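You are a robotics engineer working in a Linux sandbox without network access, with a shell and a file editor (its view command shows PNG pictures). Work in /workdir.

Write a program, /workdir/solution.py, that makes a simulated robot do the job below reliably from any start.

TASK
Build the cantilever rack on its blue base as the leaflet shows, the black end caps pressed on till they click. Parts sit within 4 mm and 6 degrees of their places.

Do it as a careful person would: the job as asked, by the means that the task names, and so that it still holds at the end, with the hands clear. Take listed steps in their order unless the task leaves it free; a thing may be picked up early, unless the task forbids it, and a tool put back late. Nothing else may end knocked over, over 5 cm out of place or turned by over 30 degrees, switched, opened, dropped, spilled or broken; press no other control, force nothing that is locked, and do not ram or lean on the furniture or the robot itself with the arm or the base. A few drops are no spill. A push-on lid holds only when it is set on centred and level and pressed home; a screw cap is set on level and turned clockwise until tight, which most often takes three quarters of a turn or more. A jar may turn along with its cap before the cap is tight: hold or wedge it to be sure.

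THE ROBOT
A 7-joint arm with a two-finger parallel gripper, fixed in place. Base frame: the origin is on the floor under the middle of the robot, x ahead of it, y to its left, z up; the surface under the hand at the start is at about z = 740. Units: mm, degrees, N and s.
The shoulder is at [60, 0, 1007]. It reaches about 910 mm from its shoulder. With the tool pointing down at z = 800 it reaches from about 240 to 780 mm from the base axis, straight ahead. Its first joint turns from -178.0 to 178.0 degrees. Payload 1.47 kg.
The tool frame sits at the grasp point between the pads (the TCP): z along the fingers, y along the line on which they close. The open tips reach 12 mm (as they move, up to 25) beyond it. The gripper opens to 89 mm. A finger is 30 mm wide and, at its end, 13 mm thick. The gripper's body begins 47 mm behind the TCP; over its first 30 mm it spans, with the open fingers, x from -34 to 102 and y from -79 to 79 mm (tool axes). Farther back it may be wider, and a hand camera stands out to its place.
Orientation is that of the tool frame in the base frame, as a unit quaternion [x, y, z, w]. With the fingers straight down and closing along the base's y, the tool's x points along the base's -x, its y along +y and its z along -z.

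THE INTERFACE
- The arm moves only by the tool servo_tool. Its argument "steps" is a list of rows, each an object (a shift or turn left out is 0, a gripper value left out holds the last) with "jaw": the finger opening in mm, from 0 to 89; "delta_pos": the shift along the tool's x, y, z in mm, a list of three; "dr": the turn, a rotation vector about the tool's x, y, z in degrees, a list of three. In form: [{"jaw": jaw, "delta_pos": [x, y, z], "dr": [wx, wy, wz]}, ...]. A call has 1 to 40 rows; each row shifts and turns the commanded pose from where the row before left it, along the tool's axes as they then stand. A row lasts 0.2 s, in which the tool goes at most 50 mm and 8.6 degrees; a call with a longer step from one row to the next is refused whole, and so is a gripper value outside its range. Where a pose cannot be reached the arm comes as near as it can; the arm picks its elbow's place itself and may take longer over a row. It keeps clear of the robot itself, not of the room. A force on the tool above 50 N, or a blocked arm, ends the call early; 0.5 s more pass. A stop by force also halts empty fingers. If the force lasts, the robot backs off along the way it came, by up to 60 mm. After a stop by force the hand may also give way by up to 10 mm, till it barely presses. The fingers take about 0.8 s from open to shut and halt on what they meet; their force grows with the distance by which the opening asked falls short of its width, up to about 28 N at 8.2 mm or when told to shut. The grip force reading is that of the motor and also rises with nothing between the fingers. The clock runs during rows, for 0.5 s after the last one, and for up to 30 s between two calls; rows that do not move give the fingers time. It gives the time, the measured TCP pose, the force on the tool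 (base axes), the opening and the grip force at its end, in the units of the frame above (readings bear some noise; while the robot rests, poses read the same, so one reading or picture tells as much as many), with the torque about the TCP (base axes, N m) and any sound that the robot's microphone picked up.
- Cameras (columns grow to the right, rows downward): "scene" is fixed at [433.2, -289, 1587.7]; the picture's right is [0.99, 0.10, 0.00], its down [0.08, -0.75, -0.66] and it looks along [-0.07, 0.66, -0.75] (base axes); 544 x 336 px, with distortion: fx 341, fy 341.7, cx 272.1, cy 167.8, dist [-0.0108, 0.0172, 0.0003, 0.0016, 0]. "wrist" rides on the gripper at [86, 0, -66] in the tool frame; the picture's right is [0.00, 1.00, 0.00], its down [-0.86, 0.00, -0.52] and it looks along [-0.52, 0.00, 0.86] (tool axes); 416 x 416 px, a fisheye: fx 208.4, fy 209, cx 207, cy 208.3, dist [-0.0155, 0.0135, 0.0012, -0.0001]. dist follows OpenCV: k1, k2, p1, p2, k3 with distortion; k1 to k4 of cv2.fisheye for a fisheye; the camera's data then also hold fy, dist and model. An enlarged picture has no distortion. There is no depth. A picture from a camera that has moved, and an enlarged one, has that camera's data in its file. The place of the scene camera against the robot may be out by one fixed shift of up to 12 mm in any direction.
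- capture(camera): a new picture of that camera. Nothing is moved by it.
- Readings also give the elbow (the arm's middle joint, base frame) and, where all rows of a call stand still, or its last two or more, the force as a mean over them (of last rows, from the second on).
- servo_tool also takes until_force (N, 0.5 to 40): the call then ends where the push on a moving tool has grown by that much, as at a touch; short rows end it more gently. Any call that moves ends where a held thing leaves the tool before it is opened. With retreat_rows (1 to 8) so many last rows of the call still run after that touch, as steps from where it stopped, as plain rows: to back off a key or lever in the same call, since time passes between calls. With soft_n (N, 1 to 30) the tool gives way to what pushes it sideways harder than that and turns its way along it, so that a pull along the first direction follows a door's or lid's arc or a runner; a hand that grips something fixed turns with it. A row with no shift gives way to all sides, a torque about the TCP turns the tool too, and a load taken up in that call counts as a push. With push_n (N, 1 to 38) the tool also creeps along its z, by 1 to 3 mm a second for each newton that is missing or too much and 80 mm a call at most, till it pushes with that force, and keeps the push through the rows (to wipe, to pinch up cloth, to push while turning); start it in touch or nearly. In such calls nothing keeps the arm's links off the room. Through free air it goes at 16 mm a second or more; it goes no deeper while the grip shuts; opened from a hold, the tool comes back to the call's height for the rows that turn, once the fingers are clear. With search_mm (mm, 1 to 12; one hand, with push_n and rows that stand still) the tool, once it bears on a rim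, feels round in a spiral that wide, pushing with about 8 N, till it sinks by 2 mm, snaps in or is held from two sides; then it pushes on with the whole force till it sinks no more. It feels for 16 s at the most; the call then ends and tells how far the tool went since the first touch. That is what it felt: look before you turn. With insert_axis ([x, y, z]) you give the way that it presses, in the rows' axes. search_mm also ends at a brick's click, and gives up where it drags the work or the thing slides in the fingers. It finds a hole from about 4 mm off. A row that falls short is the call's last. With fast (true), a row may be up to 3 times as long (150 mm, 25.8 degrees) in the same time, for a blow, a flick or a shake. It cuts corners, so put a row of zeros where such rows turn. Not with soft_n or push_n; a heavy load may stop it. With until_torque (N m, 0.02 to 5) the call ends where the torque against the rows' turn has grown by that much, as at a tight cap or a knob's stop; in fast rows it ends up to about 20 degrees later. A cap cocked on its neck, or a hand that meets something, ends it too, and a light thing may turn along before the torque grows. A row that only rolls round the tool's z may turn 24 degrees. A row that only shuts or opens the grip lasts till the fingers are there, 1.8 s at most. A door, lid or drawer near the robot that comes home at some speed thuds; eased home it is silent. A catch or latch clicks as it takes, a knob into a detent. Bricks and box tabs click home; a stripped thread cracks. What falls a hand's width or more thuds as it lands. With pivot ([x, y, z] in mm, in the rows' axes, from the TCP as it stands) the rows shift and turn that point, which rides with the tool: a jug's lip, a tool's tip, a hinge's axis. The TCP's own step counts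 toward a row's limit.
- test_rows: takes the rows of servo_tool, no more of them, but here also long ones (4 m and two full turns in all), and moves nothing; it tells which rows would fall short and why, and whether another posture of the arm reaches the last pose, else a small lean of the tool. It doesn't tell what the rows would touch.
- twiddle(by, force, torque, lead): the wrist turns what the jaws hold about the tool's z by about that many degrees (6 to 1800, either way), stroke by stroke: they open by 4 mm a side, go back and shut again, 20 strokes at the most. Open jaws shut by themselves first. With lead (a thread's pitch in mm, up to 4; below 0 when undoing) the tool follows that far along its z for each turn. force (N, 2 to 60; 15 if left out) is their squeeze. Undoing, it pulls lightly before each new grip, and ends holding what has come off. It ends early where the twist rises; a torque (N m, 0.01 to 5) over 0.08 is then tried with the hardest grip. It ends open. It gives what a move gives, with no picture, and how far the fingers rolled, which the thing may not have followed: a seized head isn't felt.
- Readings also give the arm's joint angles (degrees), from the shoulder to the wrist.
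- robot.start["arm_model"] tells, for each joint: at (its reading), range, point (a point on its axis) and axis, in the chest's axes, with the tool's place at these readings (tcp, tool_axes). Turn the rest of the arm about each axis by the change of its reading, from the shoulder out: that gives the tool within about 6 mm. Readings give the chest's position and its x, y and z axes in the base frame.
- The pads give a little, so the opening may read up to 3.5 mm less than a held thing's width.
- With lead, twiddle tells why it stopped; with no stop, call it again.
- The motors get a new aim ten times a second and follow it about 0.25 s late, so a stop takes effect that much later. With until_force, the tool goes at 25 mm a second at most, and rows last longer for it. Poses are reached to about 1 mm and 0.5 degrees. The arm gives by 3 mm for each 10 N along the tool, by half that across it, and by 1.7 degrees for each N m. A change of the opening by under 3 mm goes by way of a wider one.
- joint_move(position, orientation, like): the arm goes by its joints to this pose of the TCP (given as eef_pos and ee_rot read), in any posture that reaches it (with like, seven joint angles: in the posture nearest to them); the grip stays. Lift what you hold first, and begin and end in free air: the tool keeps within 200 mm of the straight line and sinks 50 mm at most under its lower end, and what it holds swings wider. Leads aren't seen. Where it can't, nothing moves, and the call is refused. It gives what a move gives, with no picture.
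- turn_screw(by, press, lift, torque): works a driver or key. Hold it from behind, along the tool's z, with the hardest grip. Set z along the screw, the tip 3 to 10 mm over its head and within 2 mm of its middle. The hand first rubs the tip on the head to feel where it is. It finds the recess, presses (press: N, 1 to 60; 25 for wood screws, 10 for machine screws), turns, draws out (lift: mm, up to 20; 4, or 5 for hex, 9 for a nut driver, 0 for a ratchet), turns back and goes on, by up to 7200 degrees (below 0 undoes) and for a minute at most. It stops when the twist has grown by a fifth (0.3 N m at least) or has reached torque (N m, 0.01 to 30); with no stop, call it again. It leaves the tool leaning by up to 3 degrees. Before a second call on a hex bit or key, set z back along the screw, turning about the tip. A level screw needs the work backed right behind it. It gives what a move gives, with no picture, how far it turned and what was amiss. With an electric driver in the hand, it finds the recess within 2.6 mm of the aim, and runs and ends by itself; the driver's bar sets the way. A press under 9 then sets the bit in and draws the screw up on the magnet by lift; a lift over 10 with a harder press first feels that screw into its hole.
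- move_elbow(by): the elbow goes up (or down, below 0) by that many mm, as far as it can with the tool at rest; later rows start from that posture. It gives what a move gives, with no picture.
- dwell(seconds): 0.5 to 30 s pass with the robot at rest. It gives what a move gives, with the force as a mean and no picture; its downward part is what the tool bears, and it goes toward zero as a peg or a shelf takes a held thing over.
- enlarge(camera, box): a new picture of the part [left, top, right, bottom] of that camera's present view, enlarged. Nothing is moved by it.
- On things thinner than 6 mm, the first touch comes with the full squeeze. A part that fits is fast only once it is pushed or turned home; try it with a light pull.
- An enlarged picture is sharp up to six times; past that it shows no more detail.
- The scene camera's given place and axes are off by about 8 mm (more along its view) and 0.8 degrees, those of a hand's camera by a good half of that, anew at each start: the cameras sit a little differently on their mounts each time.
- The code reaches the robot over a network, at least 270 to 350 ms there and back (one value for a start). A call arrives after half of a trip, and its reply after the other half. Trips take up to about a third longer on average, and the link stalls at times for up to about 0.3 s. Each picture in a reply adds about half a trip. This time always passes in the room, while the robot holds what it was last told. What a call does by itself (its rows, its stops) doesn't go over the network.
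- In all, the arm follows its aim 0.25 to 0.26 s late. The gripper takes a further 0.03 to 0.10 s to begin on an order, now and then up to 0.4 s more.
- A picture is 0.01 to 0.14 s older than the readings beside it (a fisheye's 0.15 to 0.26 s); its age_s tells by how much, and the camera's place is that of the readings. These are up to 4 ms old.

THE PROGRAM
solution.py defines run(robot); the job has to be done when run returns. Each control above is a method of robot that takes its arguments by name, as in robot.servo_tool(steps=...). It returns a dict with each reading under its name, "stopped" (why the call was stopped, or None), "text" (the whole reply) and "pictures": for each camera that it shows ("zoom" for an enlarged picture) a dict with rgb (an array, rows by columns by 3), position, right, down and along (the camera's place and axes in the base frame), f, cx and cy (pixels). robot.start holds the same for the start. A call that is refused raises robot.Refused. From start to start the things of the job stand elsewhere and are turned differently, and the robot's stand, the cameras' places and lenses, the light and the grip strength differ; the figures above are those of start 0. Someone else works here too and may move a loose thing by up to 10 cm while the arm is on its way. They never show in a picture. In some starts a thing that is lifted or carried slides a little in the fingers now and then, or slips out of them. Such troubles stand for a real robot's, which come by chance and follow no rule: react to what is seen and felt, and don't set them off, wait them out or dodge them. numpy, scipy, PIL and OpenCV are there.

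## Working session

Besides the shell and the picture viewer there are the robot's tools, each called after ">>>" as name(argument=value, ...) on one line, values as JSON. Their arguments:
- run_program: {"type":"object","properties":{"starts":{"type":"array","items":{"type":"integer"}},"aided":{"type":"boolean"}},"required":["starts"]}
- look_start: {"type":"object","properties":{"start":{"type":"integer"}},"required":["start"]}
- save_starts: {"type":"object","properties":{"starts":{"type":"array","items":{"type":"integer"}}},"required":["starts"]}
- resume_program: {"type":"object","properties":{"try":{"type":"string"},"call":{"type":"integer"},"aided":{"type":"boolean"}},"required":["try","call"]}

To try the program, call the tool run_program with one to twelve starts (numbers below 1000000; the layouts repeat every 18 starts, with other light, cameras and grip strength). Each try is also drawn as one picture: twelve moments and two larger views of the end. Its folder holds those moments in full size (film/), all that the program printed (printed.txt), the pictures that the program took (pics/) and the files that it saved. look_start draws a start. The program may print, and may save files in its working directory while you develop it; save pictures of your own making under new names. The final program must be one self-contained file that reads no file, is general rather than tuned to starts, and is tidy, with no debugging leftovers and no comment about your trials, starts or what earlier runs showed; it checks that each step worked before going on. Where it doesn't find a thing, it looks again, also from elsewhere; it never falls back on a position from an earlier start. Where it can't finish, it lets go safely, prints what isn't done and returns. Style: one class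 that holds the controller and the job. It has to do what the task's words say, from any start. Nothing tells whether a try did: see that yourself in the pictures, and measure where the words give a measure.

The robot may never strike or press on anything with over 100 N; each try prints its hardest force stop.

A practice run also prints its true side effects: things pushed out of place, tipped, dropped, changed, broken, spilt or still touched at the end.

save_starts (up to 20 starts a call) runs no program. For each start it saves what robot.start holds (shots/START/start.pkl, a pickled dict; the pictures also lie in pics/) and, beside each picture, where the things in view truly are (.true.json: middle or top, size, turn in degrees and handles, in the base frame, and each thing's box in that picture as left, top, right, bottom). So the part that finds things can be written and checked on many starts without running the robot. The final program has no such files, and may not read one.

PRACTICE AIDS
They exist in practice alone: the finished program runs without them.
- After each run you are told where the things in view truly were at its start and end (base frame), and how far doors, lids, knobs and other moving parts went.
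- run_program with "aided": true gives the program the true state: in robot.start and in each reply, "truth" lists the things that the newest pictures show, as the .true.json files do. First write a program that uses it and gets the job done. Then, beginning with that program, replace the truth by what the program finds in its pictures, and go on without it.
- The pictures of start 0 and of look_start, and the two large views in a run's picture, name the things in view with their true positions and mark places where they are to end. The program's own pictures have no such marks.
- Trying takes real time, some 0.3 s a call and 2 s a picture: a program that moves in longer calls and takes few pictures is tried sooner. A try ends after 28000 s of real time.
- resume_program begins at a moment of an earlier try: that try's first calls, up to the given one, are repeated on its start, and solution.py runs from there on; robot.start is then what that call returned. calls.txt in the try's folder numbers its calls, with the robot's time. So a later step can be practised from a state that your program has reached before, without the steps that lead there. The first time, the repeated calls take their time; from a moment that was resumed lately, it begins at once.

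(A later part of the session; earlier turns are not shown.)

View /tmp/m.png

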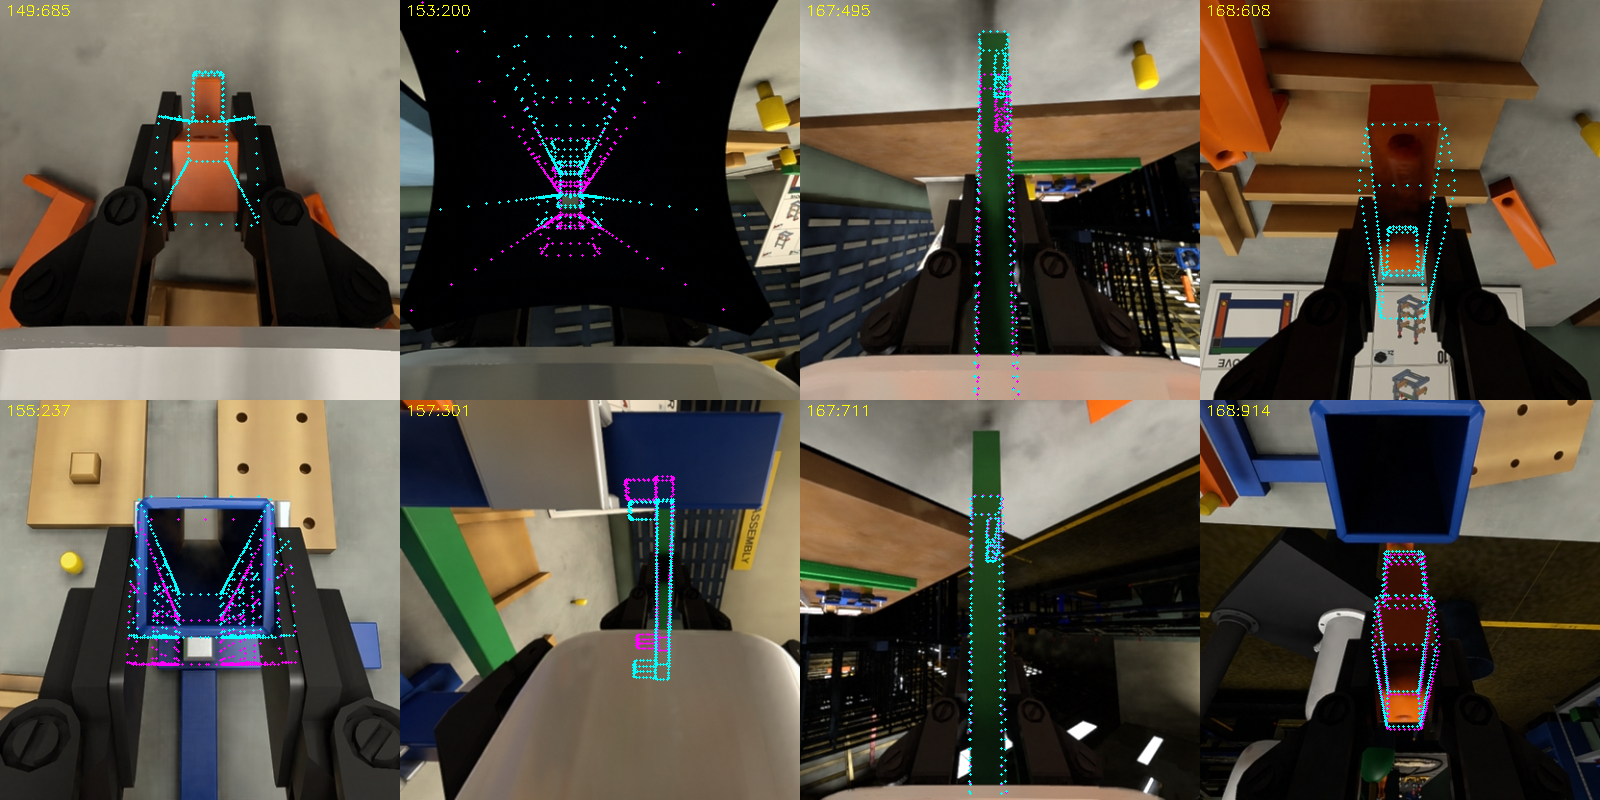

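```bash
cd /workdir/dev; wc -l src/*.py; diff -r /tmp/src_before_grip src; cat t22.py
```

```text
   141 src/a_geometry.py
    87 src/b_shapes.py
   128 src/c_robot.py
   285 src/d_vision.py
   150 src/e_grasps.py
    34 src/f_class.py
   341 src/g_see.py
   242 src/h_move.py
   294 src/i_plan.py
   311 src/j_act.py
   326 src/k_job.py
  2339 total
diff -r /tmp/src_before_grip/a_geometry.py src/a_geometry.py
23a24
> RIMS = np.array([point for point in product(np.linspace(-1, 1, 13), repeat=3) if np.sort(np.abs(point))[1] == 1])
diff -r /tmp/src_before_grip/d_vision.py src/d_vision.py
64,66c64,67
<     pixels, depth = project(view, eye, moved(boxes, CORNERS * (1 + grow / halves(boxes))[:, None]))
<     for corners in pixels[depth.min(1) > 5]:
<         cv2.fillConvexPoly(mask, cv2.convexHull(np.rint(corners).astype(np.int32)), 1)
---
>     pixels, depth = project(view, eye, moved(boxes, RIMS * (1 + grow / halves(boxes))[:, None]))
>     for points, ahead in zip(np.rint(pixels).astype(np.int32), depth > 5):
>         if ahead.any():
>             cv2.fillConvexPoly(mask, cv2.convexHull(points[ahead]), 1)
187a189,197
> def explained(form, poses, rays):
>     """For each pose of a part in a camera's frame, the share of these lines of sight that meet it."""
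>     origins, pace, met = inverse(poses)[:, None, :3, 3], 1 / (np.float32(rays @ poses[:, :3, :3]) + 1e-6), False
>     for bounds in form.boxes:
>         middle, half = np.float32(bounds[:3, 3] - origins) * pace, np.float32(halves(bounds) + 1) * np.abs(pace)
>         met = met | ((middle - half).max(2) < (middle + half).min(2))
>     return met.sum(1) / (len(rays) + 1)
> 
> 
263a274
> RECALL = 0.8
diff -r /tmp/src_before_grip/j_act.py src/j_act.py
40a41,59
>     def grip_evidence(self, view):
>         """The maps by which a picture of the held part is judged, and lines of sight to the patch that it makes there."""
>         form, eye = SHAPES[self.held.kind], view.tool @ self.mount
>         colour, boxes = form.colours[0], self.scenery(self.held)[0]
>         votes = np.float32(VOTES[colour])
>         votes[[OTHER, WOOD, BLACK]] = -0.2, -0.2, 1 if colour == BLACK else -0.1
>         votes = votes[view.label]
>         votes[outline_mask(view, eye, view.hand[:-2], 0) & (view.label == BLACK)] = 0 if colour == BLACK else -0.3
>         points = moved(view.tool @ self.firm_grip, form.inside)
>         before = ray_hits(eye[:3, 3], points, boxes) < np.linalg.norm(points - eye[:3, 3], axis=1)[:, None] - 25
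>         in_sight = ~outline_mask(view, eye, np.concatenate([view.hand[-2:], boxes[before.any(0)]]), 2)
>         painted = (view.label == colour) & ~outline_mask(view, eye, boxes[self.scenery(self.held)[1] == colour], 3)
>         patches = cv2.connectedComponents(cv2.dilate(np.uint8(painted), np.ones((5, 5))))[1]
>         own = np.isin(patches, patches[outline_mask(view, eye, view.tool @ self.firm_grip @ form.boxes[:1], 0)])
>         pixels = np.argwhere(painted & own & in_sight & (colour != BLACK))[:, ::-1]
>         pixels = self.random.permutation(pixels)[:150]
>         rays = np.c_[(pixels - view.centre) / view.f, np.ones(len(pixels))]
>         return [*edge_maps(view), votes, np.float32(in_sight)], rays
> 
45,50c64
<         eye = view.tool @ self.mount
<         votes = np.float32(VOTES[form.colours[0]])
<         votes[[OTHER, WOOD, BLACK]] = -0.2, -0.2, 1 if kind == 'cap' else -0.1
<         votes = votes[view.label]
<         votes[outline_mask(view, eye, view.hand[:-2], 0) & (view.label == BLACK)] = 0 if kind == 'cap' else -0.3
<         maps = [*edge_maps(view), votes, np.float32(~outline_mask(view, eye, view.hand[-2:], 2))]
---
>         maps, rays = self.grip_evidence(view)
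56c70,72
<                 merits = grip_merits(form, view, inverse(self.mount) @ slid(self.firm_grip, slides), maps, tolerance)
---
>                 poses = inverse(self.mount) @ slid(self.firm_grip, slides)
>                 shares = explained(form, poses, rays)
>                 merits = grip_merits(form, view, poses, maps, tolerance) + RECALL * (shares - shares[0])
69,80c85,95
<         has_slid = False
<         for spread in (6, 14):
<             slide, merit = climb(np.outer((-35, -12, 0, 12, 35), (0, 0, 0, 1)),
<                                  [((spread, 0, spread, 9), 70 * spread, 1.8), ((1.5, 0.2, 1.5, 1.5), 30, 0.9),
<                                   ((0.7, 0.2, 0.7, 0.7), 30, 0.3), ((0.4, 0.2, 0.4, 0.4), 20, 0.3)], 0.05 / spread)
<             if merit > firm + 0.13 and np.linalg.norm(slide) > 2.5:
<                 new_grip, new_share = refine(slid(self.firm_grip, slide[None])[0])
<                 LOG('shares', round(share, 2), round(new_share, 2))
<                 clearly = np.linalg.norm(slide) > 5 and new_share > max(share + 0.1, 0.4 if merit > firm + 0.3 else 0.55)
<                 has_slid = clearly or (kind != 'upright' and spread == 6 and new_share >= SHOWN[kind])
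<             if has_slid or share >= SHOWN[kind]:
<                 break
---
>         trials = [climb(np.outer((-35, -15, 0, 15, 35), (0, 0, 0, 1)),
>                         [((spread, 0, spread, 9), 70 * spread, 1.8), ((2, 0.2, 2, 2), 40, 0.9),
>                          ((0.7, 0.2, 0.7, 0.7), 30, 0.3), ((0.4, 0.2, 0.4, 0.4), 20, 0.3)], 0.003)
>                   for spread in (5, 12, 22)[:1 + int(form.reach / 35)]]
>         slide, merit = max(trials, key=lambda trial: trial[1] - 0.003 * np.linalg.norm(trial[0]))
>         size, has_slid = np.linalg.norm(slide), False
>         if merit > max(firm + 0.13, 0.38) and size > 2.5:
>             new_grip, new_share = refine(slid(self.firm_grip, slide[None])[0])
>             LOG('shares', round(share, 2), round(new_share, 2))
>             clearly = size > 5 and new_share > (0.3 if merit > firm + 0.3 else max(share + 0.1, 0.55))
>             has_slid = clearly or (kind != 'upright' and size < 15 and new_share >= SHOWN[kind])
84c99
<         borne_out = merit > 0.5 and (has_slid or np.linalg.norm(slide) < 4)
---
>         borne_out = merit > 0.5 and (has_slid or size < 4)
from rp import *
C=[c for f in ('gcases','g1','g2') for c in pickle.load(open('/tmp/%s.pkl'%f,'rb'))]
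def one(c):
    b=RackBuilder(Fake()); b.greys=list(c['greys']); b.mount=c['mount']
    for k,p in c['things']: b.add(k,p)
    v=b.make_view(c['pic'],c['pic']['gap']); b.tool=v.tool; b.held=b.add(c['kind'],v.tool@c['grip']); b.grip=c['grip']; b.firm_grip=c['firm']; b.photograph=lambda *a:v
    out=[]; rack.LOG=lambda *a:out.append(a); rack.TRUTH=truthfn(lambda:c['truth']); _,sl=b.measure_grip()
    t=min([x for x in c['truth'] if x['name'].endswith(c['kind'])] or [dict(centre=b.held.pose[:3,3]+99)],key=lambda x:np.linalg.norm(x['centre']-b.held.pose[:3,3])); e=np.linalg.norm(t['centre']-b.held.pose[:3,3])
    if (3.5<e<60) or b.held.unsure or (sl and e>60): print(c['run'][-3:],c['call'],'UNSURE'*int(b.held.unsure),*out[-1][1:],flush=True)
    return e,sl,b.held.unsure
from multiprocessing import Pool
with Pool(2) as p: R=np.array(p.map(one,C))
e=R[:,0]; print(len(C),'known',(e<60).sum(),'bad',((e>3.5)&(e<60)).sum(),'>2.5',((e>2.5)&(e<60)).sum(),'slid',R[:,1].sum(),'unsure',R[:,2].sum())
```

```bash
cd /workdir/dev; cat src/a_geometry.py src/b_shapes.py src/c_robot.py src/d_vision.py
```

```text
"""Build the cantilever rack on its base, in the order of the leaflet.

The wrist camera finds every part, holder and obstacle by fitting its known shape to the pictures. Each
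part is then gripped in a way that suits its place in the rack (it is set down and gripped anew where it
lies badly), measured in the fingers, and fed into its place by sight and feel.

Lengths are in mm, angles in degrees and forces in N. A pose is a 4 x 4 matrix; so is a box, which maps the
cube from -1 to 1 to the space that it fills.
"""
from itertools import product
from types import SimpleNamespace

import cv2
import numpy as np
from scipy.linalg import block_diag
from scipy.sparse.csgraph import dijkstra
from scipy.spatial import ConvexHull
from scipy.spatial.transform import Rotation

TABLE_Z = 740.0
SHOULDER = np.array([60.0, 0.0, 1007.0])
UP = np.array([0.0, 0.0, 1.0])
CORNERS = np.array(list(product((-1.0, 1.0), repeat=3)))
RIMS = np.array([point for point in product(np.linspace(-1, 1, 13), repeat=3) if np.sort(np.abs(point))[1] == 1])


# ---------------------------------------------------------------- poses and boxes

def frame(rotation=np.eye(3), position=(0, 0, 0)):
    pose = np.eye(4)
    pose[:3, :3], pose[:3, 3] = rotation, position
    return pose


def shift(x=0.0, y=0.0, z=0.0):
    return frame(position=(x, y, z))


def turn(x=0.0, y=0.0, z=0.0):
    """The pose that turns by this rotation vector."""
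    return frame(cv2.Rodrigues(np.radians([x, y, z], dtype=float))[0])


def inverse(pose):
    return np.linalg.inv(pose)


def moved(pose, points):
    return points @ np.swapaxes(pose[..., :3, :3], -1, -2) + pose[..., None, :3, 3]


def unit(vectors):
    return vectors / (np.linalg.norm(vectors, axis=-1, keepdims=True) + 1e-9)


def difference(a, b):
    """The shift and the rotation vector that take pose a to pose b, in the axes of a."""
    step = inverse(a) @ b
    return np.r_[step[:3, 3], Rotation.from_matrix(step[:3, :3]).as_rotvec(degrees=True)]


def stepped(pose, step):
    return pose @ shift(*step[:3]) @ turn(*step[3:])


def levelled(pose):
    """The same place and heading, flat on the table."""
    return shift(*pose[:2, 3], TABLE_Z) @ turn(z=np.degrees(np.arctan2(pose[1, 0], pose[0, 0])))


def azimuth(point):
    return np.degrees(np.arctan2(point[..., 1] - SHOULDER[1], point[..., 0] - SHOULDER[0]))


def radius(point):
    return np.linalg.norm(point[..., :2] - SHOULDER[:2], axis=-1)


def box(x, y, z):
    """The box that spans these ranges; a single number stands for a range about zero."""
    spans = np.array([(-s, s) if np.isscalar(s) else s for s in (x, y, z)], float)
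    return frame(np.diag(np.ptp(spans, axis=1) / 2), spans.mean(1))


def halves(boxes):
    return np.linalg.norm(boxes[..., :3, :3], axis=-2)


def box_distance(points, boxes):
    """How far each point is from each box (points by boxes); below zero inside."""
    size = halves(boxes)
    axes = boxes[:, :3, :3] / size[:, None]
    local = points @ axes.transpose(1, 0, 2).reshape(3, -1)
    out = np.abs(local.reshape(len(points), -1, 3) - np.einsum('mi,mij->mj', boxes[:, :3, 3], axes)) - size
    return np.linalg.norm(np.maximum(out, 0), axis=2) + np.minimum(out.max(2), 0)


def box_gaps(first, second):
    """The gap between the boxes of each pair, by separating axes; below zero where they overlap."""
    a, b = halves(first), halves(second)
    axes = np.swapaxes(first[:, :3, :3] / a[:, None], 1, 2)
    r = axes @ (second[:, :3, :3] / b[:, None])
    t = np.einsum('nij,nj->ni', axes, second[:, :3, 3] - first[:, :3, 3])
    q = np.abs(r)
    gap = np.maximum((np.abs(t) - a - np.einsum('nij,nj->ni', q, b)).max(1),
                     (np.abs(np.einsum('ni,nij->nj', t, r)) - b - np.einsum('ni,nij->nj', a, q)).max(1))
    after, before = [1, 2, 0], [2, 0, 1]
    across = (np.abs(t[:, before, None] * r[:, after] - t[:, after, None] * r[:, before])
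              - a[:, after, None] * q[:, before] - a[:, before, None] * q[:, after]
              - b[:, None, after] * q[:, :, before] - b[:, None, before] * q[:, :, after])
    length = np.sqrt(np.maximum(1 - r * r, 1e-9))
    return np.maximum(gap, np.where(length > 0.05, across / length, -np.inf).max((1, 2)))


def clearance(bodies, obstacles, enough):
    """The least gap between each body (a row of boxes) and the obstacles, or enough if it is wider."""
    result = np.full(len(bodies), float(enough))
    if len(bodies) == 0 or len(obstacles) == 0:
        return result
    flat = bodies.reshape(-1, 4, 4)
    centres, reach = flat[:, :3, 3], np.linalg.norm(halves(flat), axis=1) + enough
    low, high = (centres - reach[:, None]).min(0), (centres + reach[:, None]).max(0)
    extent = np.abs(obstacles[:, :3, :3]).sum(2)
    obstacles = obstacles[((obstacles[:, :3, 3] + extent > low) & (obstacles[:, :3, 3] - extent < high)).all(1)]
    for start in range(0, len(flat) if len(obstacles) else 0, 4000):
        some = slice(start, start + 4000)
        i, j = np.nonzero(box_distance(centres[some], obstacles) < reach[some, None])
        np.minimum.at(result, (i + start) // bodies.shape[1], box_gaps(flat[i + start], obstacles[j]))
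    return result


def ray_hits(origin, targets, boxes):
    """How far the ray towards each target goes before it enters each box (targets by boxes)."""
    local = inverse(boxes).astype(np.float32)
    start = local[:, :3, :3] @ origin.astype(np.float32) + local[:, :3, 3]
    pace = local[:, :3, :3] @ unit(targets - origin).T.astype(np.float32)
    pace[np.abs(pace) < 1e-9] = 1e-9
    middle, half = -start[..., None] / pace, 1 / np.abs(pace)
    enter, leave = (middle - half).max(1), (middle + half).min(1)
    return np.where((enter < leave) & (enter > 0), enter, np.inf).T


# ---------------------------------------------------------------- the things of the job

GREY, BLUE, GREEN, ORANGE, YELLOW, BLACK, WOOD, OTHER, PRINT, HIDDEN, CLAIMED = range(11)


def piece(colour, x, y, z, bevel=(0, 0), rounding=0.0, circular=False):
    """A convex piece: a box or an upright cylinder, with rounded edges or a bevel below and above."""
    bounds = box(x, y, z)
    size = halves(bounds) - rounding
    angles = np.arange(12) * np.pi / 6
    ring = 1.02 * np.c_[np.cos(angles), np.sin(angles)] if circular else CORNERS[::2, :2]
    levels = {(-size[2], bevel[0]), (bevel[0] - size[2], 0), (size[2] - bevel[1], 0), (size[2], bevel[1])}
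    vertices = np.vstack([np.c_[ring * (size[:2] - inset), np.full(len(ring), h)] for h, inset in levels])
    return SimpleNamespace(colour=colour, box=bounds, rounding=rounding, vertices=vertices + bounds[:3, 3])


def shape(pieces, spacing, count=1, blunt=0.05):
    """Points along the edges, on the faces and inside of a thing, by which it is matched to pictures."""
    boxes = np.array([p.box for p in pieces])
    edges, faces = [], []
    random = np.random.default_rng(0)
    for number, part in enumerate(pieces):
        hull = ConvexHull(part.vertices)
        for corners, neighbours, plane in zip(hull.points[hull.simplices], hull.neighbors, hull.equations):
            area = np.linalg.norm(np.cross(corners[1] - corners[0], corners[2] - corners[0])) / 2
            mix = random.dirichlet((1, 1, 1), int(np.ceil(area / (1.5 * spacing) ** 2)))
            faces += [np.r_[m @ corners, plane[:3], area / len(mix), number] for m in mix]
            for k, other in enumerate(hull.equations[neighbours]):
                if plane[:3] @ other[:3] < 0.999 and tuple(plane) < tuple(other):
                    a, b = corners[k - 1], corners[k - 2]
                    n = max(1, round(np.linalg.norm(b - a) / spacing))
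                    edges += [np.r_[a + (b - a) * (i + 0.5) / n, unit(b - a), plane[:3], other[:3], number]
                              for i in range(n)]
    edges, faces = np.array(edges), np.array(faces)
    colours = np.array([p.colour for p in pieces])
    volumes = halves(boxes).prod(1) * (colours == colours[0])
    owners = random.choice(len(pieces), 400, p=volumes ** 0.7 / (volumes ** 0.7).sum())
    inside = moved(boxes[owners], random.uniform(-0.7, 0.7, (400, 1, 3)))[:, 0]
    corners = moved(boxes, CORNERS).reshape(-1, 3)
    return SimpleNamespace(
        count=count, blunt=blunt, boxes=boxes, colours=colours, corners=corners, inside=inside,
        vertices=np.vstack([p.vertices for p in pieces]), rounding=np.array([p.rounding for p in pieces]),
        centre=volumes @ boxes[:, :3, 3] / volumes.sum(), reach=np.linalg.norm(corners, axis=1).max(),
        edge=edges[:, :3], tangent=edges[:, 3:6], sides=edges[:, 6:12].reshape(-1, 2, 3),
        edge_piece=edges[:, 12].astype(int),
        face=faces[:, :3], normal=faces[:, 3:6], area=faces[:, 6], face_piece=faces[:, 7].astype(int))


SPIGOTS = (-90, 90)
FRONT_POCKETS = (-80, -2, 76)
BACK_POCKETS = (-60, 40)
SHAPES = {
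    'base': shape([piece(BLUE, (x - 16, x + 16), 80, (0, 22), rounding=1.5) for x in SPIGOTS]
                  + [piece(BLUE, 76, (y - 12.5, y + 12.5), (0, 21.3), rounding=1.5) for y in (-50, 50)]
                  + [piece(GREY, (x - 10, x + 10), (40, 60), (22, 62), bevel=(0, 2)) for x in SPIGOTS], 7),
    'upright': shape([piece(BLUE, 12.5, 12.5, 120)]
                     + [piece(GREY, 12, (-23, -12.5), (z - 26, z)) for z in FRONT_POCKETS]
                     + [piece(GREY, 12, (12.5, 23), (z - 26, z)) for z in BACK_POCKETS], 5, count=2),
    'tie': shape([piece(GREEN, 100, 7.5, (5.5, 20.5))]
                 + [piece(GREEN, (x - 8, x + 8), (-7.5, -1.5), (-20.5, 5.5), bevel=(1.5, 0)) for x in SPIGOTS],
                 4, count=2, blunt=0.24),
    'arm': shape([piece(ORANGE, 10, (-49, 49), (3, 23)),
                  piece(ORANGE, 8, (43, 49), (-23, 3), bevel=(1.5, 0))], 3, count=6, blunt=0.17),
    'pin': shape([piece(YELLOW, 7, 7, (-3, 19), bevel=(0, 1.5), circular=True),
                  piece(YELLOW, 4, 4, (-19, -3), bevel=(1.5, 0), circular=True)], 2.5, count=6),
    'cap': shape([piece(BLACK, 12.5, 12.5, (-2.5, 9.5), bevel=(0, 2)),
                  piece(BLACK, 10, 10, (-9.5, -2.5), bevel=(1, 0))], 2.5, count=2),
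    'arm holder': shape([piece(WOOD, 85, 135, (0, 8))]
                        + [piece(WOOD, 85, (y - 4, y + 4), (8, 36.5)) for y in (-77.2, -29.2, 57.8, 105.8)], 9),
    'tie holder': shape([piece(WOOD, 70, 48, (0, 8))]
                        + [piece(WOOD, (x - 5, x + 5), 48, (8, 27.5)) for x in (-55, 55)], 6),
    'upright holder': shape([piece(WOOD, 85, 45, (0, 18))]
                            + [piece(WOOD, (x - 9, x + 9), 9, (18, 36)) for x in (-42, 42)], 6),
    'pin holder': shape([piece(WOOD, 65, 45, (0, 22))], 6),
    'leaflet': shape([piece(PRINT, 210, (0, 297), (-3, 0))], 12),
}
LEAFLET_LEAN = shift(z=5) @ turn(x=60)
LEAFLET_PRINT = shift(10, -2)       # where the middle of the print lies against the sheet's foot
LEAFLET_BACK = inverse(LEAFLET_LEAN) @ np.array(
    [box(210, (0, 190), (0, 3))] + [box(135, (30 * k + 10, 190), (0, 52 * k + 10)) for k in range(1, 5)])
LEAFLET_TILES = np.array([box((x, x + 60), (y, y + 59.4), (-3, 0))
                          for x in range(-210, 210, 60) for y in 59.4 * np.arange(5)])
RACK_ROOM = box(110, 85, (0, 270))
HOLDERS = ('arm holder', 'upright holder', 'tie holder', 'pin holder')
PARTS = ('upright', 'tie', 'arm', 'pin', 'cap')


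# ---------------------------------------------------------------- the robot

JOINT_POINTS = np.array([[60, 0, 1007], [60, 0, 1007], [60, 0, 1300], [112.5, 0, 1300],
                         [35, 0, 1642.5], [35, 0, 1642.5], [-41, 0, 1739.5]])
TOOL_AT_ZERO = shift(-41, 0, 1889.25) @ turn(z=180)
JOINT_LOW = np.array([-175, -116, -175, -3, -175, -95, -175.0])
JOINT_HIGH = np.array([175, 118, 175, 171, 175, 178, 175.0])
LINKS = ((2, box((5, 165), 70, (1130, 1355))), (3, box((15, 162), (-120, 0), (1250, 1430))),
         (3, box((-12, 82), 47, (1350, 1530))), (4, box((-8, 78), (-108, 0), (1500, 1686))),
         (4, box((-8, 78), (0, 66), (1580, 1686))), (5, box((-84, 35), 48, (1595, 1712))))
POLE = box((-121, -69), (149, 201), (TABLE_Z, 1900))
COLUMN = box((-5, 125), 65, (TABLE_Z, 1070))
TABLE = box(600, 350, (0, 2 * TABLE_Z))
GROUND = box(1500, 1500, (TABLE_Z - 200, TABLE_Z))
CAMERA = shift(86.4, 0, -66.3) @ turn(y=-31.165) @ turn(z=90)
HAND = np.array([box(25, 51, (-75, -47)), box(38, 50, (-155, -75)), box(6, 80, (-90, -45)),
                 box((-54, -30), 17, (-122, -85)), shift(91, 0, -83) @ turn(y=-31) @ box(12.5, 12.5, 12.5),
                 shift(57, 0, -110) @ turn(y=-33) @ box(30, 5, 5), box(52, 52, (-190, -155))])
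WIDE_OPEN = 88.0


def fingertip(gap):
    """How far the fingers reach beyond the tool's origin at this opening."""
    return np.sqrt(55 ** 2 - (gap / 2 - 9) ** 2) - 29.7


def fingers(gap, stroke=0.0):
    """The boxes of both fingers in the tool's frame, from the tips back, as they shut by this stroke."""
    tip = max(fingertip(gap), fingertip(gap - stroke))
    steps = ((7.5, 10, 0), (12, 25, 10), (17, 42, 25), (31, 72, 42))
    return np.array([box(16, sorted((side * (gap - stroke) / 2, side * (gap / 2 + thick))), (tip - back, tip - front))
                     for thick, back, front in steps for side in (-1, 1)])


def link_poses(joints):
    """For each row of joint angles, how each of the seven links has moved from the zero posture."""
    angles = np.radians(joints)
    steps = np.tile(np.eye(4), (len(joints), 7, 1, 1))
    for k in range(7):
        i, j = (2, 0) if k % 2 else (0, 1)
        steps[:, k, i, i] = steps[:, k, j, j] = np.cos(angles[:, k])
        steps[:, k, j, i] = np.sin(angles[:, k])
        steps[:, k, i, j] = -steps[:, k, j, i]
        steps[:, k, :3, 3] = JOINT_POINTS[k] - steps[:, k, :3, :3] @ JOINT_POINTS[k]
        if k:
            steps[:, k] = steps[:, k - 1] @ steps[:, k]
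    return steps


def tool_poses(joints):
    return link_poses(joints)[:, 6] @ TOOL_AT_ZERO


def link_boxes(joints):
    links = link_poses(joints)
    return np.stack([links[:, k] @ bounds for k, bounds in LINKS], axis=1)


def solve_joints(targets, joints, rounds=14):
    """Joint angles for these tool poses near the given ones, and whether each pose is reached."""
    joints = np.array(joints, float)
    freedom = np.array([1, 1, 0.15, 1, 1, 1, 1])
    for _ in range(rounds):
        links = link_poses(joints)
        tool = links[:, 6] @ TOOL_AT_ZERO
        twist = np.cross(tool[:, :3, :3], targets[:, :3, :3], axis=1).sum(2) / 2
        error = np.c_[targets[:, :3, 3] - tool[:, :3, 3], 200 * twist]
        axes = np.stack([links[:, k, :3, 1 if k % 2 else 2] for k in range(7)], axis=1)
        pivots = np.einsum('nkij,kj->nki', links[:, :, :3, :3], JOINT_POINTS) + links[:, :, :3, 3]
        jacobian = np.concatenate([np.cross(axes, tool[:, None, :3, 3] - pivots), 200 * axes], axis=2)
        jacobian *= freedom[:, None]
        square = np.swapaxes(jacobian, 1, 2) @ jacobian + 30 * np.eye(6)
        step = np.degrees(jacobian @ np.linalg.solve(square, error[..., None]))[..., 0] * freedom
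        joints += step * np.minimum(1, 25 / (np.abs(step).max(1, keepdims=True) + 1e-9))
< truncated lines 304-368 >
...r_labels(rgb, grey):
    """The colour of each pixel. Hues are taken in linear light, where glare doesn't change them."""
    smooth = cv2.GaussianBlur(rgb.astype(np.float32), (0, 0), 0.6)
    light = smooth / grey.astype(np.float32)
    hue = (cv2.cvtColor(light ** 2.2, cv2.COLOR_RGB2HSV)[..., 0] + 20) % 360 - 20
    value, chroma = light.max(2), np.ptp(light, axis=2)
    pure = chroma / (value + 1e-6)
    bluish = cv2.GaussianBlur(light[..., 2] - light[..., 1], (0, 0), 1.2) > 0.025 * value + 0.003
    label = np.full(hue.shape, OTHER, np.uint8)
    label[pure < 0.16] = GREY
    dark = ((value < 0.45) & (chroma < 0.07)) | ((value < 0.85) & (pure < 0.16) & bluish)
    label[dark | ((cv2.morphologyEx(np.uint8(dark), cv2.MORPH_CLOSE, np.ones((3, 3))) > 0) & (value < 0.7))] = BLACK
    label[(hue > 222) & (hue < 250) & (pure > 0.24) & (chroma > 0.055)] = BLUE
    label[(hue > 90) & (hue < 150) & (pure > 0.22) & (chroma > 0.04)] = GREEN
    warm = (hue < 68) & (pure > 0.16) & (chroma > 0.1)
    label[warm] = WOOD
    label[warm & (hue > 45 - 18 * pure) & ((pure > 0.36) | (hue > 56)) & (value > 0.4)] = YELLOW
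    label[warm & (pure > 0.3) & (hue < np.where(smooth[..., 0] > 247, 26, 4.5 + 12.5 * value))] = ORANGE
    return label


def project(view, eye, points):
    """The pixels at which a camera with the pose eye shows these points, and their depths."""
    local = (points - eye[:3, 3]) @ eye[:3, :3]
    depth = np.maximum(local[..., 2], 1.0)
    return local[..., :2] / depth[..., None] * view.f + view.centre, depth


def labels_at(label, pixels):
    index = np.rint(pixels).astype(int)
    x, y = index[..., 0], index[..., 1]
    inside = (x >= 0) & (y >= 0) & (x < label.shape[1]) & (y < label.shape[0])
    return np.where(inside, label.ravel()[np.where(inside, y * label.shape[1] + x, 0)], HIDDEN)


def spread_over(view, eye, image, corner, pitch, size):
    """What a picture shows at each point of a grid (x, y, z); zero where the point is out of sight."""
    lens = np.array([[view.f, 0, view.centre[0]], [0, view.f, view.centre[1]], [0, 0, 1]])
    grid = lens @ (inverse(eye) @ frame(np.diag(pitch), corner))[:3]
    flat = grid[2, 0] * np.arange(size[0])[:, None] + grid[2, 1] * np.arange(size[1])
    layers = np.zeros((size[2], size[0], size[1], *image.shape[2:]), np.float32)
    for k, layer in enumerate(layers):
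        plane = np.c_[grid[:, 1], grid[:, 0], grid[:, 3] + k * grid[:, 2]]
        cv2.warpPerspective(image, plane, (size[1], size[0]), layer, cv2.INTER_LINEAR | cv2.WARP_INVERSE_MAP)
        if flat.min() + plane[2, 2] < 20:
            layer[flat + plane[2, 2] < 20] = 0
    return np.moveaxis(layers, 0, 2)


def outline_mask(view, eye, boxes, grow):
    """The pixels that these boxes cover when they are grown by so many mm."""
    mask = np.zeros(view.label.shape, np.uint8)
    pixels, depth = project(view, eye, moved(boxes, RIMS * (1 + grow / halves(boxes))[:, None]))
    for points, ahead in zip(np.rint(pixels).astype(np.int32), depth > 5):
        if ahead.any():
            cv2.fillConvexPoly(mask, cv2.convexHull(points[ahead]), 1)
    return mask > 0


def votes_for(colour):
    """How strongly a pixel with each label speaks for or against a thing of this colour."""
    votes = np.full(CLAIMED + 1, -0.15)
    votes[[GREY, OTHER, PRINT, WOOD, BLACK, HIDDEN, CLAIMED]] = -1, -0.7, -1, -0.5, -0.4, 0, 0
    votes[colour] = 0.3 if colour == GREY else 1
    if colour == GREY:
        votes[[BLUE, BLACK, OTHER, WOOD]] = -1, 0, 0, -0.2
    return votes


VOTES = np.array([votes_for(colour) for colour in range(PRINT + 1)])
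TABLE_VOTES = np.array([1, 0.5, 1, 1, 0, -1, 0, -1.5, 0, 0, 0])
TAPS = np.arange(-10, 11)
LAGS = TAPS[:, None] - TAPS[4:-4]
SLOPE = (LAGS * np.exp(-LAGS ** 2 / 4.5) / 4.3).astype(np.float32)
STEP = (-np.sign(LAGS) * (np.abs(LAGS) <= 4) / 4).astype(np.float32)


def find_edges(view, pixels, pace, colour, sense):
    """Search across edges, six paces either way, for where a colour ends (sense 1), begins (-1) or is shaded (0).

    Gives how many paces off each edge lies, whether there is one, and whether another part covers the spot.
    """
    grid = (pixels[:, None] + pace[:, None] * TAPS[:, None]).astype(np.float32)
    tone = np.swapaxes(cv2.remap(view.tone, grid, None, cv2.INTER_LINEAR), 1, 2)
    slope = tone @ SLOPE
    slope = np.linalg.norm(slope - 0.6 * slope.mean(1, keepdims=True), axis=1)
    labels = cv2.remap(view.label, grid, None, cv2.INTER_NEAREST)
    within = labels == colour[:, None]
    covered = ((labels >= BLUE) & (labels <= YELLOW) & ~within)[:, 5:11].mean(1) > 0.6
    change = np.where(sense[:, None] == 0, 1, np.clip(within @ STEP * sense[:, None], 0, 1))
    rows = np.arange(len(pixels))
    best = (slope * (0.05 + change) * np.exp(-(TAPS[4:-4] / 9) ** 2)).argmax(1).clip(1, 11)
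    for _ in range(2):
        best = (best + slope[rows[:, None], best[:, None] + (-1, 0, 1)].argmax(1) - 1).clip(1, 11)
    a, b, c = (slope[rows, best + k] for k in (-1, 0, 1))
    found = (b >= np.maximum(a, c)) & (change[rows, best] > 0.2) & ((sense != 0) | (b > 0.025 * tone.mean((1, 2))))
    return best - 6 + np.clip((a - c) / np.minimum(2 * (a - 2 * b + c), -1e-9), -1, 1), found, covered


def match_edges(form, eye, view, reach, others):
    """Look for the outline of a shape within reach of where it should be.

    The camera's pose eye and the other things (boxes, colours) are given in the shape's frame. For each
    visible point of the outline this gives its place, its outward direction, how far out the picture shows
    it, whether it does, the size of a pixel there, and a weight that is lower where no colour changes.
    A black thing merges with its shadow, so the creases round its top count as outline too.
    """
    origin = eye[:3, 3]
    facing = np.einsum('nkj,nj->nk', form.sides, origin - form.edge)
    crease = (facing.min(1) > 0) & (np.abs(form.sides[:, :, 2]).max(1) > 0.99) & (form.colours[0] == BLACK)
    on = np.flatnonzero((facing[:, 0] * facing[:, 1] < 0) | crease)
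    out = unit(np.cross(form.tangent[on], form.edge[on] - origin))
    out *= np.sign(np.einsum('nj,nkj->n', out, form.sides[on]))[:, None]
    owner = form.edge_piece[on]
    points = form.edge[on] + out * form.rounding[owner, None]
    pixels, depth = project(view, eye, points)
    keep = (depth > 20) & (pixels > 6).all(1) & (pixels < np.array(view.label.shape[::-1]) - 7).all(1)
    points, out, owner, pixels, crease = points[keep], out[keep], owner[keep], pixels[keep], crease[on][keep]
    if len(points) == 0:
        return points, out, np.zeros(0), np.zeros(0, bool), np.zeros(0), np.zeros(0)
    across = project(view, eye, points + out)[0] - pixels
    grain = 1 / np.linalg.norm(across, axis=1)
    boxes, colours = np.concatenate([form.boxes, others[0]]), np.concatenate([form.colours, others[1]])
    aside = out * np.maximum(0.8, 1.3 * grain)[:, None]
    hits = ray_hits(origin, np.vstack([points - aside, points + aside]), boxes).reshape(2, len(points), -1)
    hits[:, np.arange(len(points)), owner] = np.inf
    nearest = hits.min(2) - np.linalg.norm(points - origin, axis=1)
    own, beyond = colours[owner], np.where(np.isfinite(nearest[1]), colours[hits[1].argmin(1)], GREY)
    sense = np.where(own == GREY, -1 * (beyond == BLUE), (beyond != own) & ~crease)
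    keep = (nearest[0] > -2.5) & (nearest[1] > np.where(sense == 0, 4, -6)) & ((sense != 0) | (reach <= 4))
    if not keep.any():
        return points[keep], out[keep], np.zeros(0), np.zeros(0, bool), np.zeros(0), np.zeros(0)
    pace = np.maximum(reach / 6, grain[keep] / 2)
    offset, found, covered = find_edges(view, pixels[keep], across[keep] * pace[:, None],
                                        np.where(own == GREY, beyond, own)[keep], sense[keep])
    weight = np.where((sense == 0) & ~crease, 0.4, 1)[keep] * np.where(covered, 0.1, 1)
    return points[keep], out[keep], offset * pace, found, grain[keep], weight


def match_faces(form, eye, view, label, others):
    """The visible area of a shape, the part of it that has the right colour, and the sum of its votes."""
    origin = eye[:3, 3]
    area = form.area * np.einsum('nj,nj->n', form.normal, unit(origin - form.face))
    seen = labels_at(label, project(view, eye, form.face)[0])
    on = np.flatnonzero((area > 0) & (seen != HIDDEN))
    if len(on) == 0:
        return np.zeros(3)
    hits = ray_hits(origin, form.face[on], np.concatenate([form.boxes, others[0]]))
    hits[np.arange(len(on)), form.face_piece[on]] = np.inf
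    on = on[hits.min(1) > np.linalg.norm(form.face[on] - origin, axis=1) - 1.5]
    colour = form.colours[form.face_piece[on]]
    painted = colour != GREY
    return np.array([painted, painted & (seen[on] == colour), VOTES[colour, seen[on]]]) @ area[on]


def edge_maps(view):
    """How clearly a picture shows a level edge at each pixel, and how clearly an upright one."""
    light, maps = np.log(view.tone + 0.02), []
    for axis, way in enumerate((1, -1)):
        smooth = cv2.GaussianBlur(light, (0, 0), **dict(zip(('sigmaX', 'sigmaY'), (2.5, 0.8)[::way])))
        slope = np.linalg.norm(np.gradient(smooth, axis=axis), axis=2)
        ridge = np.maximum(slope - cv2.blur(slope, (1, 11)[::way]), 0)
        maps.append(ridge / (cv2.dilate(ridge, np.ones((11, 1)[::way], np.uint8)) + 0.02))
    return maps


def unhidden(form, origins, points):
    """Whether each of these points of a shape can be seen from each origin (origins by points)."""
    pace, free = 1 / (np.float32(origins[:, None] - points) + 1e-6), True
    for bounds in form.boxes:
        middle, half = np.float32(bounds[:3, 3] - points) * pace, np.float32(halves(bounds) - 1.6) * np.abs(pace)
        enter = np.maximum.reduce(np.moveaxis(middle - half, 2, 0).copy())
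        leave = np.minimum.reduce(np.moveaxis(middle + half, 2, 0).copy())
        free = free & ((enter > leave) | (enter < 0))
    return free


def explained(form, poses, rays):
    """For each pose of a part in a camera's frame, the share of these lines of sight that meet it."""
    origins, pace, met = inverse(poses)[:, None, :3, 3], 1 / (np.float32(rays @ poses[:, :3, :3]) + 1e-6), False
    for bounds in form.boxes:
        middle, half = np.float32(bounds[:3, 3] - origins) * pace, np.float32(halves(bounds) + 1) * np.abs(pace)
        met = met | ((middle - half).max(2) < (middle + half).min(2))
    return met.sum(1) / (len(rays) + 1)


def grip_merits(form, view, poses, maps, tolerance):
    """How well a picture bears out each of many poses of a held part in the camera's frame.

    The maps tell of level and upright edges, of the part's colour, and of what the hand leaves in sight.
    Creases count as well as the outline, and level edges count double, since they show how the part has slid.
    """
    origins = inverse(poses)[:, :3, 3]

    def pixels(points):
        return np.float32(project(view, np.eye(4), moved(poses, points))[0])

    def sample(image, where):
        return cv2.remap(image, where, None, cv2.INTER_LINEAR)

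    def mean(weights, values):
        return (weights * values).sum(1) / (weights.sum(1) + weights[0].sum() + 20) * 2

    level = np.abs(form.tangent @ poses[0, 0, :3]) > 0.7
    on = np.flatnonzero(level | (np.arange(len(level)) % 3 == 0))
    sides, points = form.sides[on], form.edge[on] - form.blunt * form.sides[on].sum(1)
    facing = np.einsum('mkj,nj->knm', sides, origins) > np.einsum('mkj,mj->km', sides, points)[:, None]
    shown = (facing[0] ^ facing[1]) | (facing[0] & ((sides[:, 0] * sides[:, 1]).sum(1) < 0.5))
    where = pixels(points)
    length = np.minimum(np.linalg.norm(pixels(points + form.tangent[on]) - where, axis=2) * 100 / view.f, 1.5)
    window = np.ones((2 * int(tolerance * view.f / 100) + 1,) * 2, np.uint8)
    found = np.where(level[on], *(sample(cv2.dilate(image, window), where) for image in maps[:2]))
    merit = mean(shown * unhidden(form, origins, points) * sample(maps[3], where) * length * (3 + 3 * level[on]),
                 found - 0.25)
    on = np.flatnonzero(form.colours[form.face_piece] != GREY)[::len(form.face) // 300 + 1]
    rays, where = origins[:, None] - form.face[on], pixels(form.face[on])
    square = np.maximum(np.einsum('mj,nmj->nm', form.normal[on], unit(rays)), 0)
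    area = square * form.area[on] * unhidden(form, origins, form.face[on]) * 1e4 / (rays ** 2).sum(2)
    votes = sample(maps[2], where)
    return merit + 0.4 * mean(area * sample(maps[3], where), votes * np.where(votes < 0, np.minimum(2.5 * square, 1), 1))


def edge_rows(points, out):
    """How far each outline point moves outward for a step (shift, rotation vector) of its frame."""
    return np.c_[out, np.radians(np.cross(points, out))]


def firmness(spreads, about=np.eye(4)):
    """Rows that hold a pose to where it is, within these spreads of shift and turn in the frame about."""
    axes = about[:3, :3].T
    rows = np.r_[edge_rows(np.tile(about[:3, 3], (3, 1)), axes), np.c_[np.zeros((3, 3)), axes]]
    return rows / np.array(spreads, float)[:, None]


def robust_step(rows, offsets, weights, scales, holds, drift):
    """The step that best explains the offsets, paying little heed to those far beyond their scales.

    Outlines may show a little too wide or too narrow all round, so that is solved for as well.
    """
    rows, holds, drift = np.c_[rows, np.ones(len(rows))], block_diag(holds, 1 / 0.3), np.r_[drift, 0]
    step = np.zeros(rows.shape[1])
    for widen in (2.0, 1.4, 1.0, 1.0):
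        trust = weights / (1 + ((offsets - rows @ step) / (widen * scales)) ** 2)
        step = np.linalg.solve(rows.T @ (rows * trust[:, None]) + holds.T @ holds,
                               rows.T @ (offsets * trust) - holds.T @ holds @ drift)
    LASTD[0] = step[-1]
    return step[:-1]


# The frame of each part's main piece with z along its axis, the leans of that axis that are searched, and
# the turns that leave the main piece in the same space.
ROLLS = [turn(x=flip) @ turn(z=roll) for flip in (0, 180) for roll in (0, 90, 180, 270)]
SPINES = {'upright': (np.eye(4), (0, 80, 85, 90), ROLLS),
          'tie': (shift(z=13) @ turn(y=90), (0, 70, 78, 84, 90), ROLLS),
          'arm': (shift(z=13) @ turn(x=90), (0, 45, 60, 74, 82, 90), ROLLS),
          'pin': (shift(z=8), (0, 90), ROLLS[::4]),
          'cap': (shift(z=1), (0,), ROLLS[::4] + [roll @ turn(x=90) for roll in ROLLS[:4]])}
CELL = 6.0
DEBUG = lambda *a: None
LOG = print
TRUTH = SHOW = lambda *a: ""
LASTD = [0]
RECALL = 0.8
FLAT = firmness((30, 30, 0.3, 0.1, 0.1, 15))


def leeway(kind, pose):
    """How firmly a first guess at a pose is held. A cap's outline tells little of its lean or its height."""
    if kind not in PARTS:
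        return FLAT
    lean = {'cap': 0.2, 'pin': 4}.get(kind, 15)
    grounded = kind == 'cap' and abs(moved(pose, SHAPES[kind].vertices)[:, 2].min() - TABLE_Z) < 0.01
    return firmness((10, 10, 0.25 if grounded else 10, lean, lean, 15), frame(pose[:3, :3].T))
```

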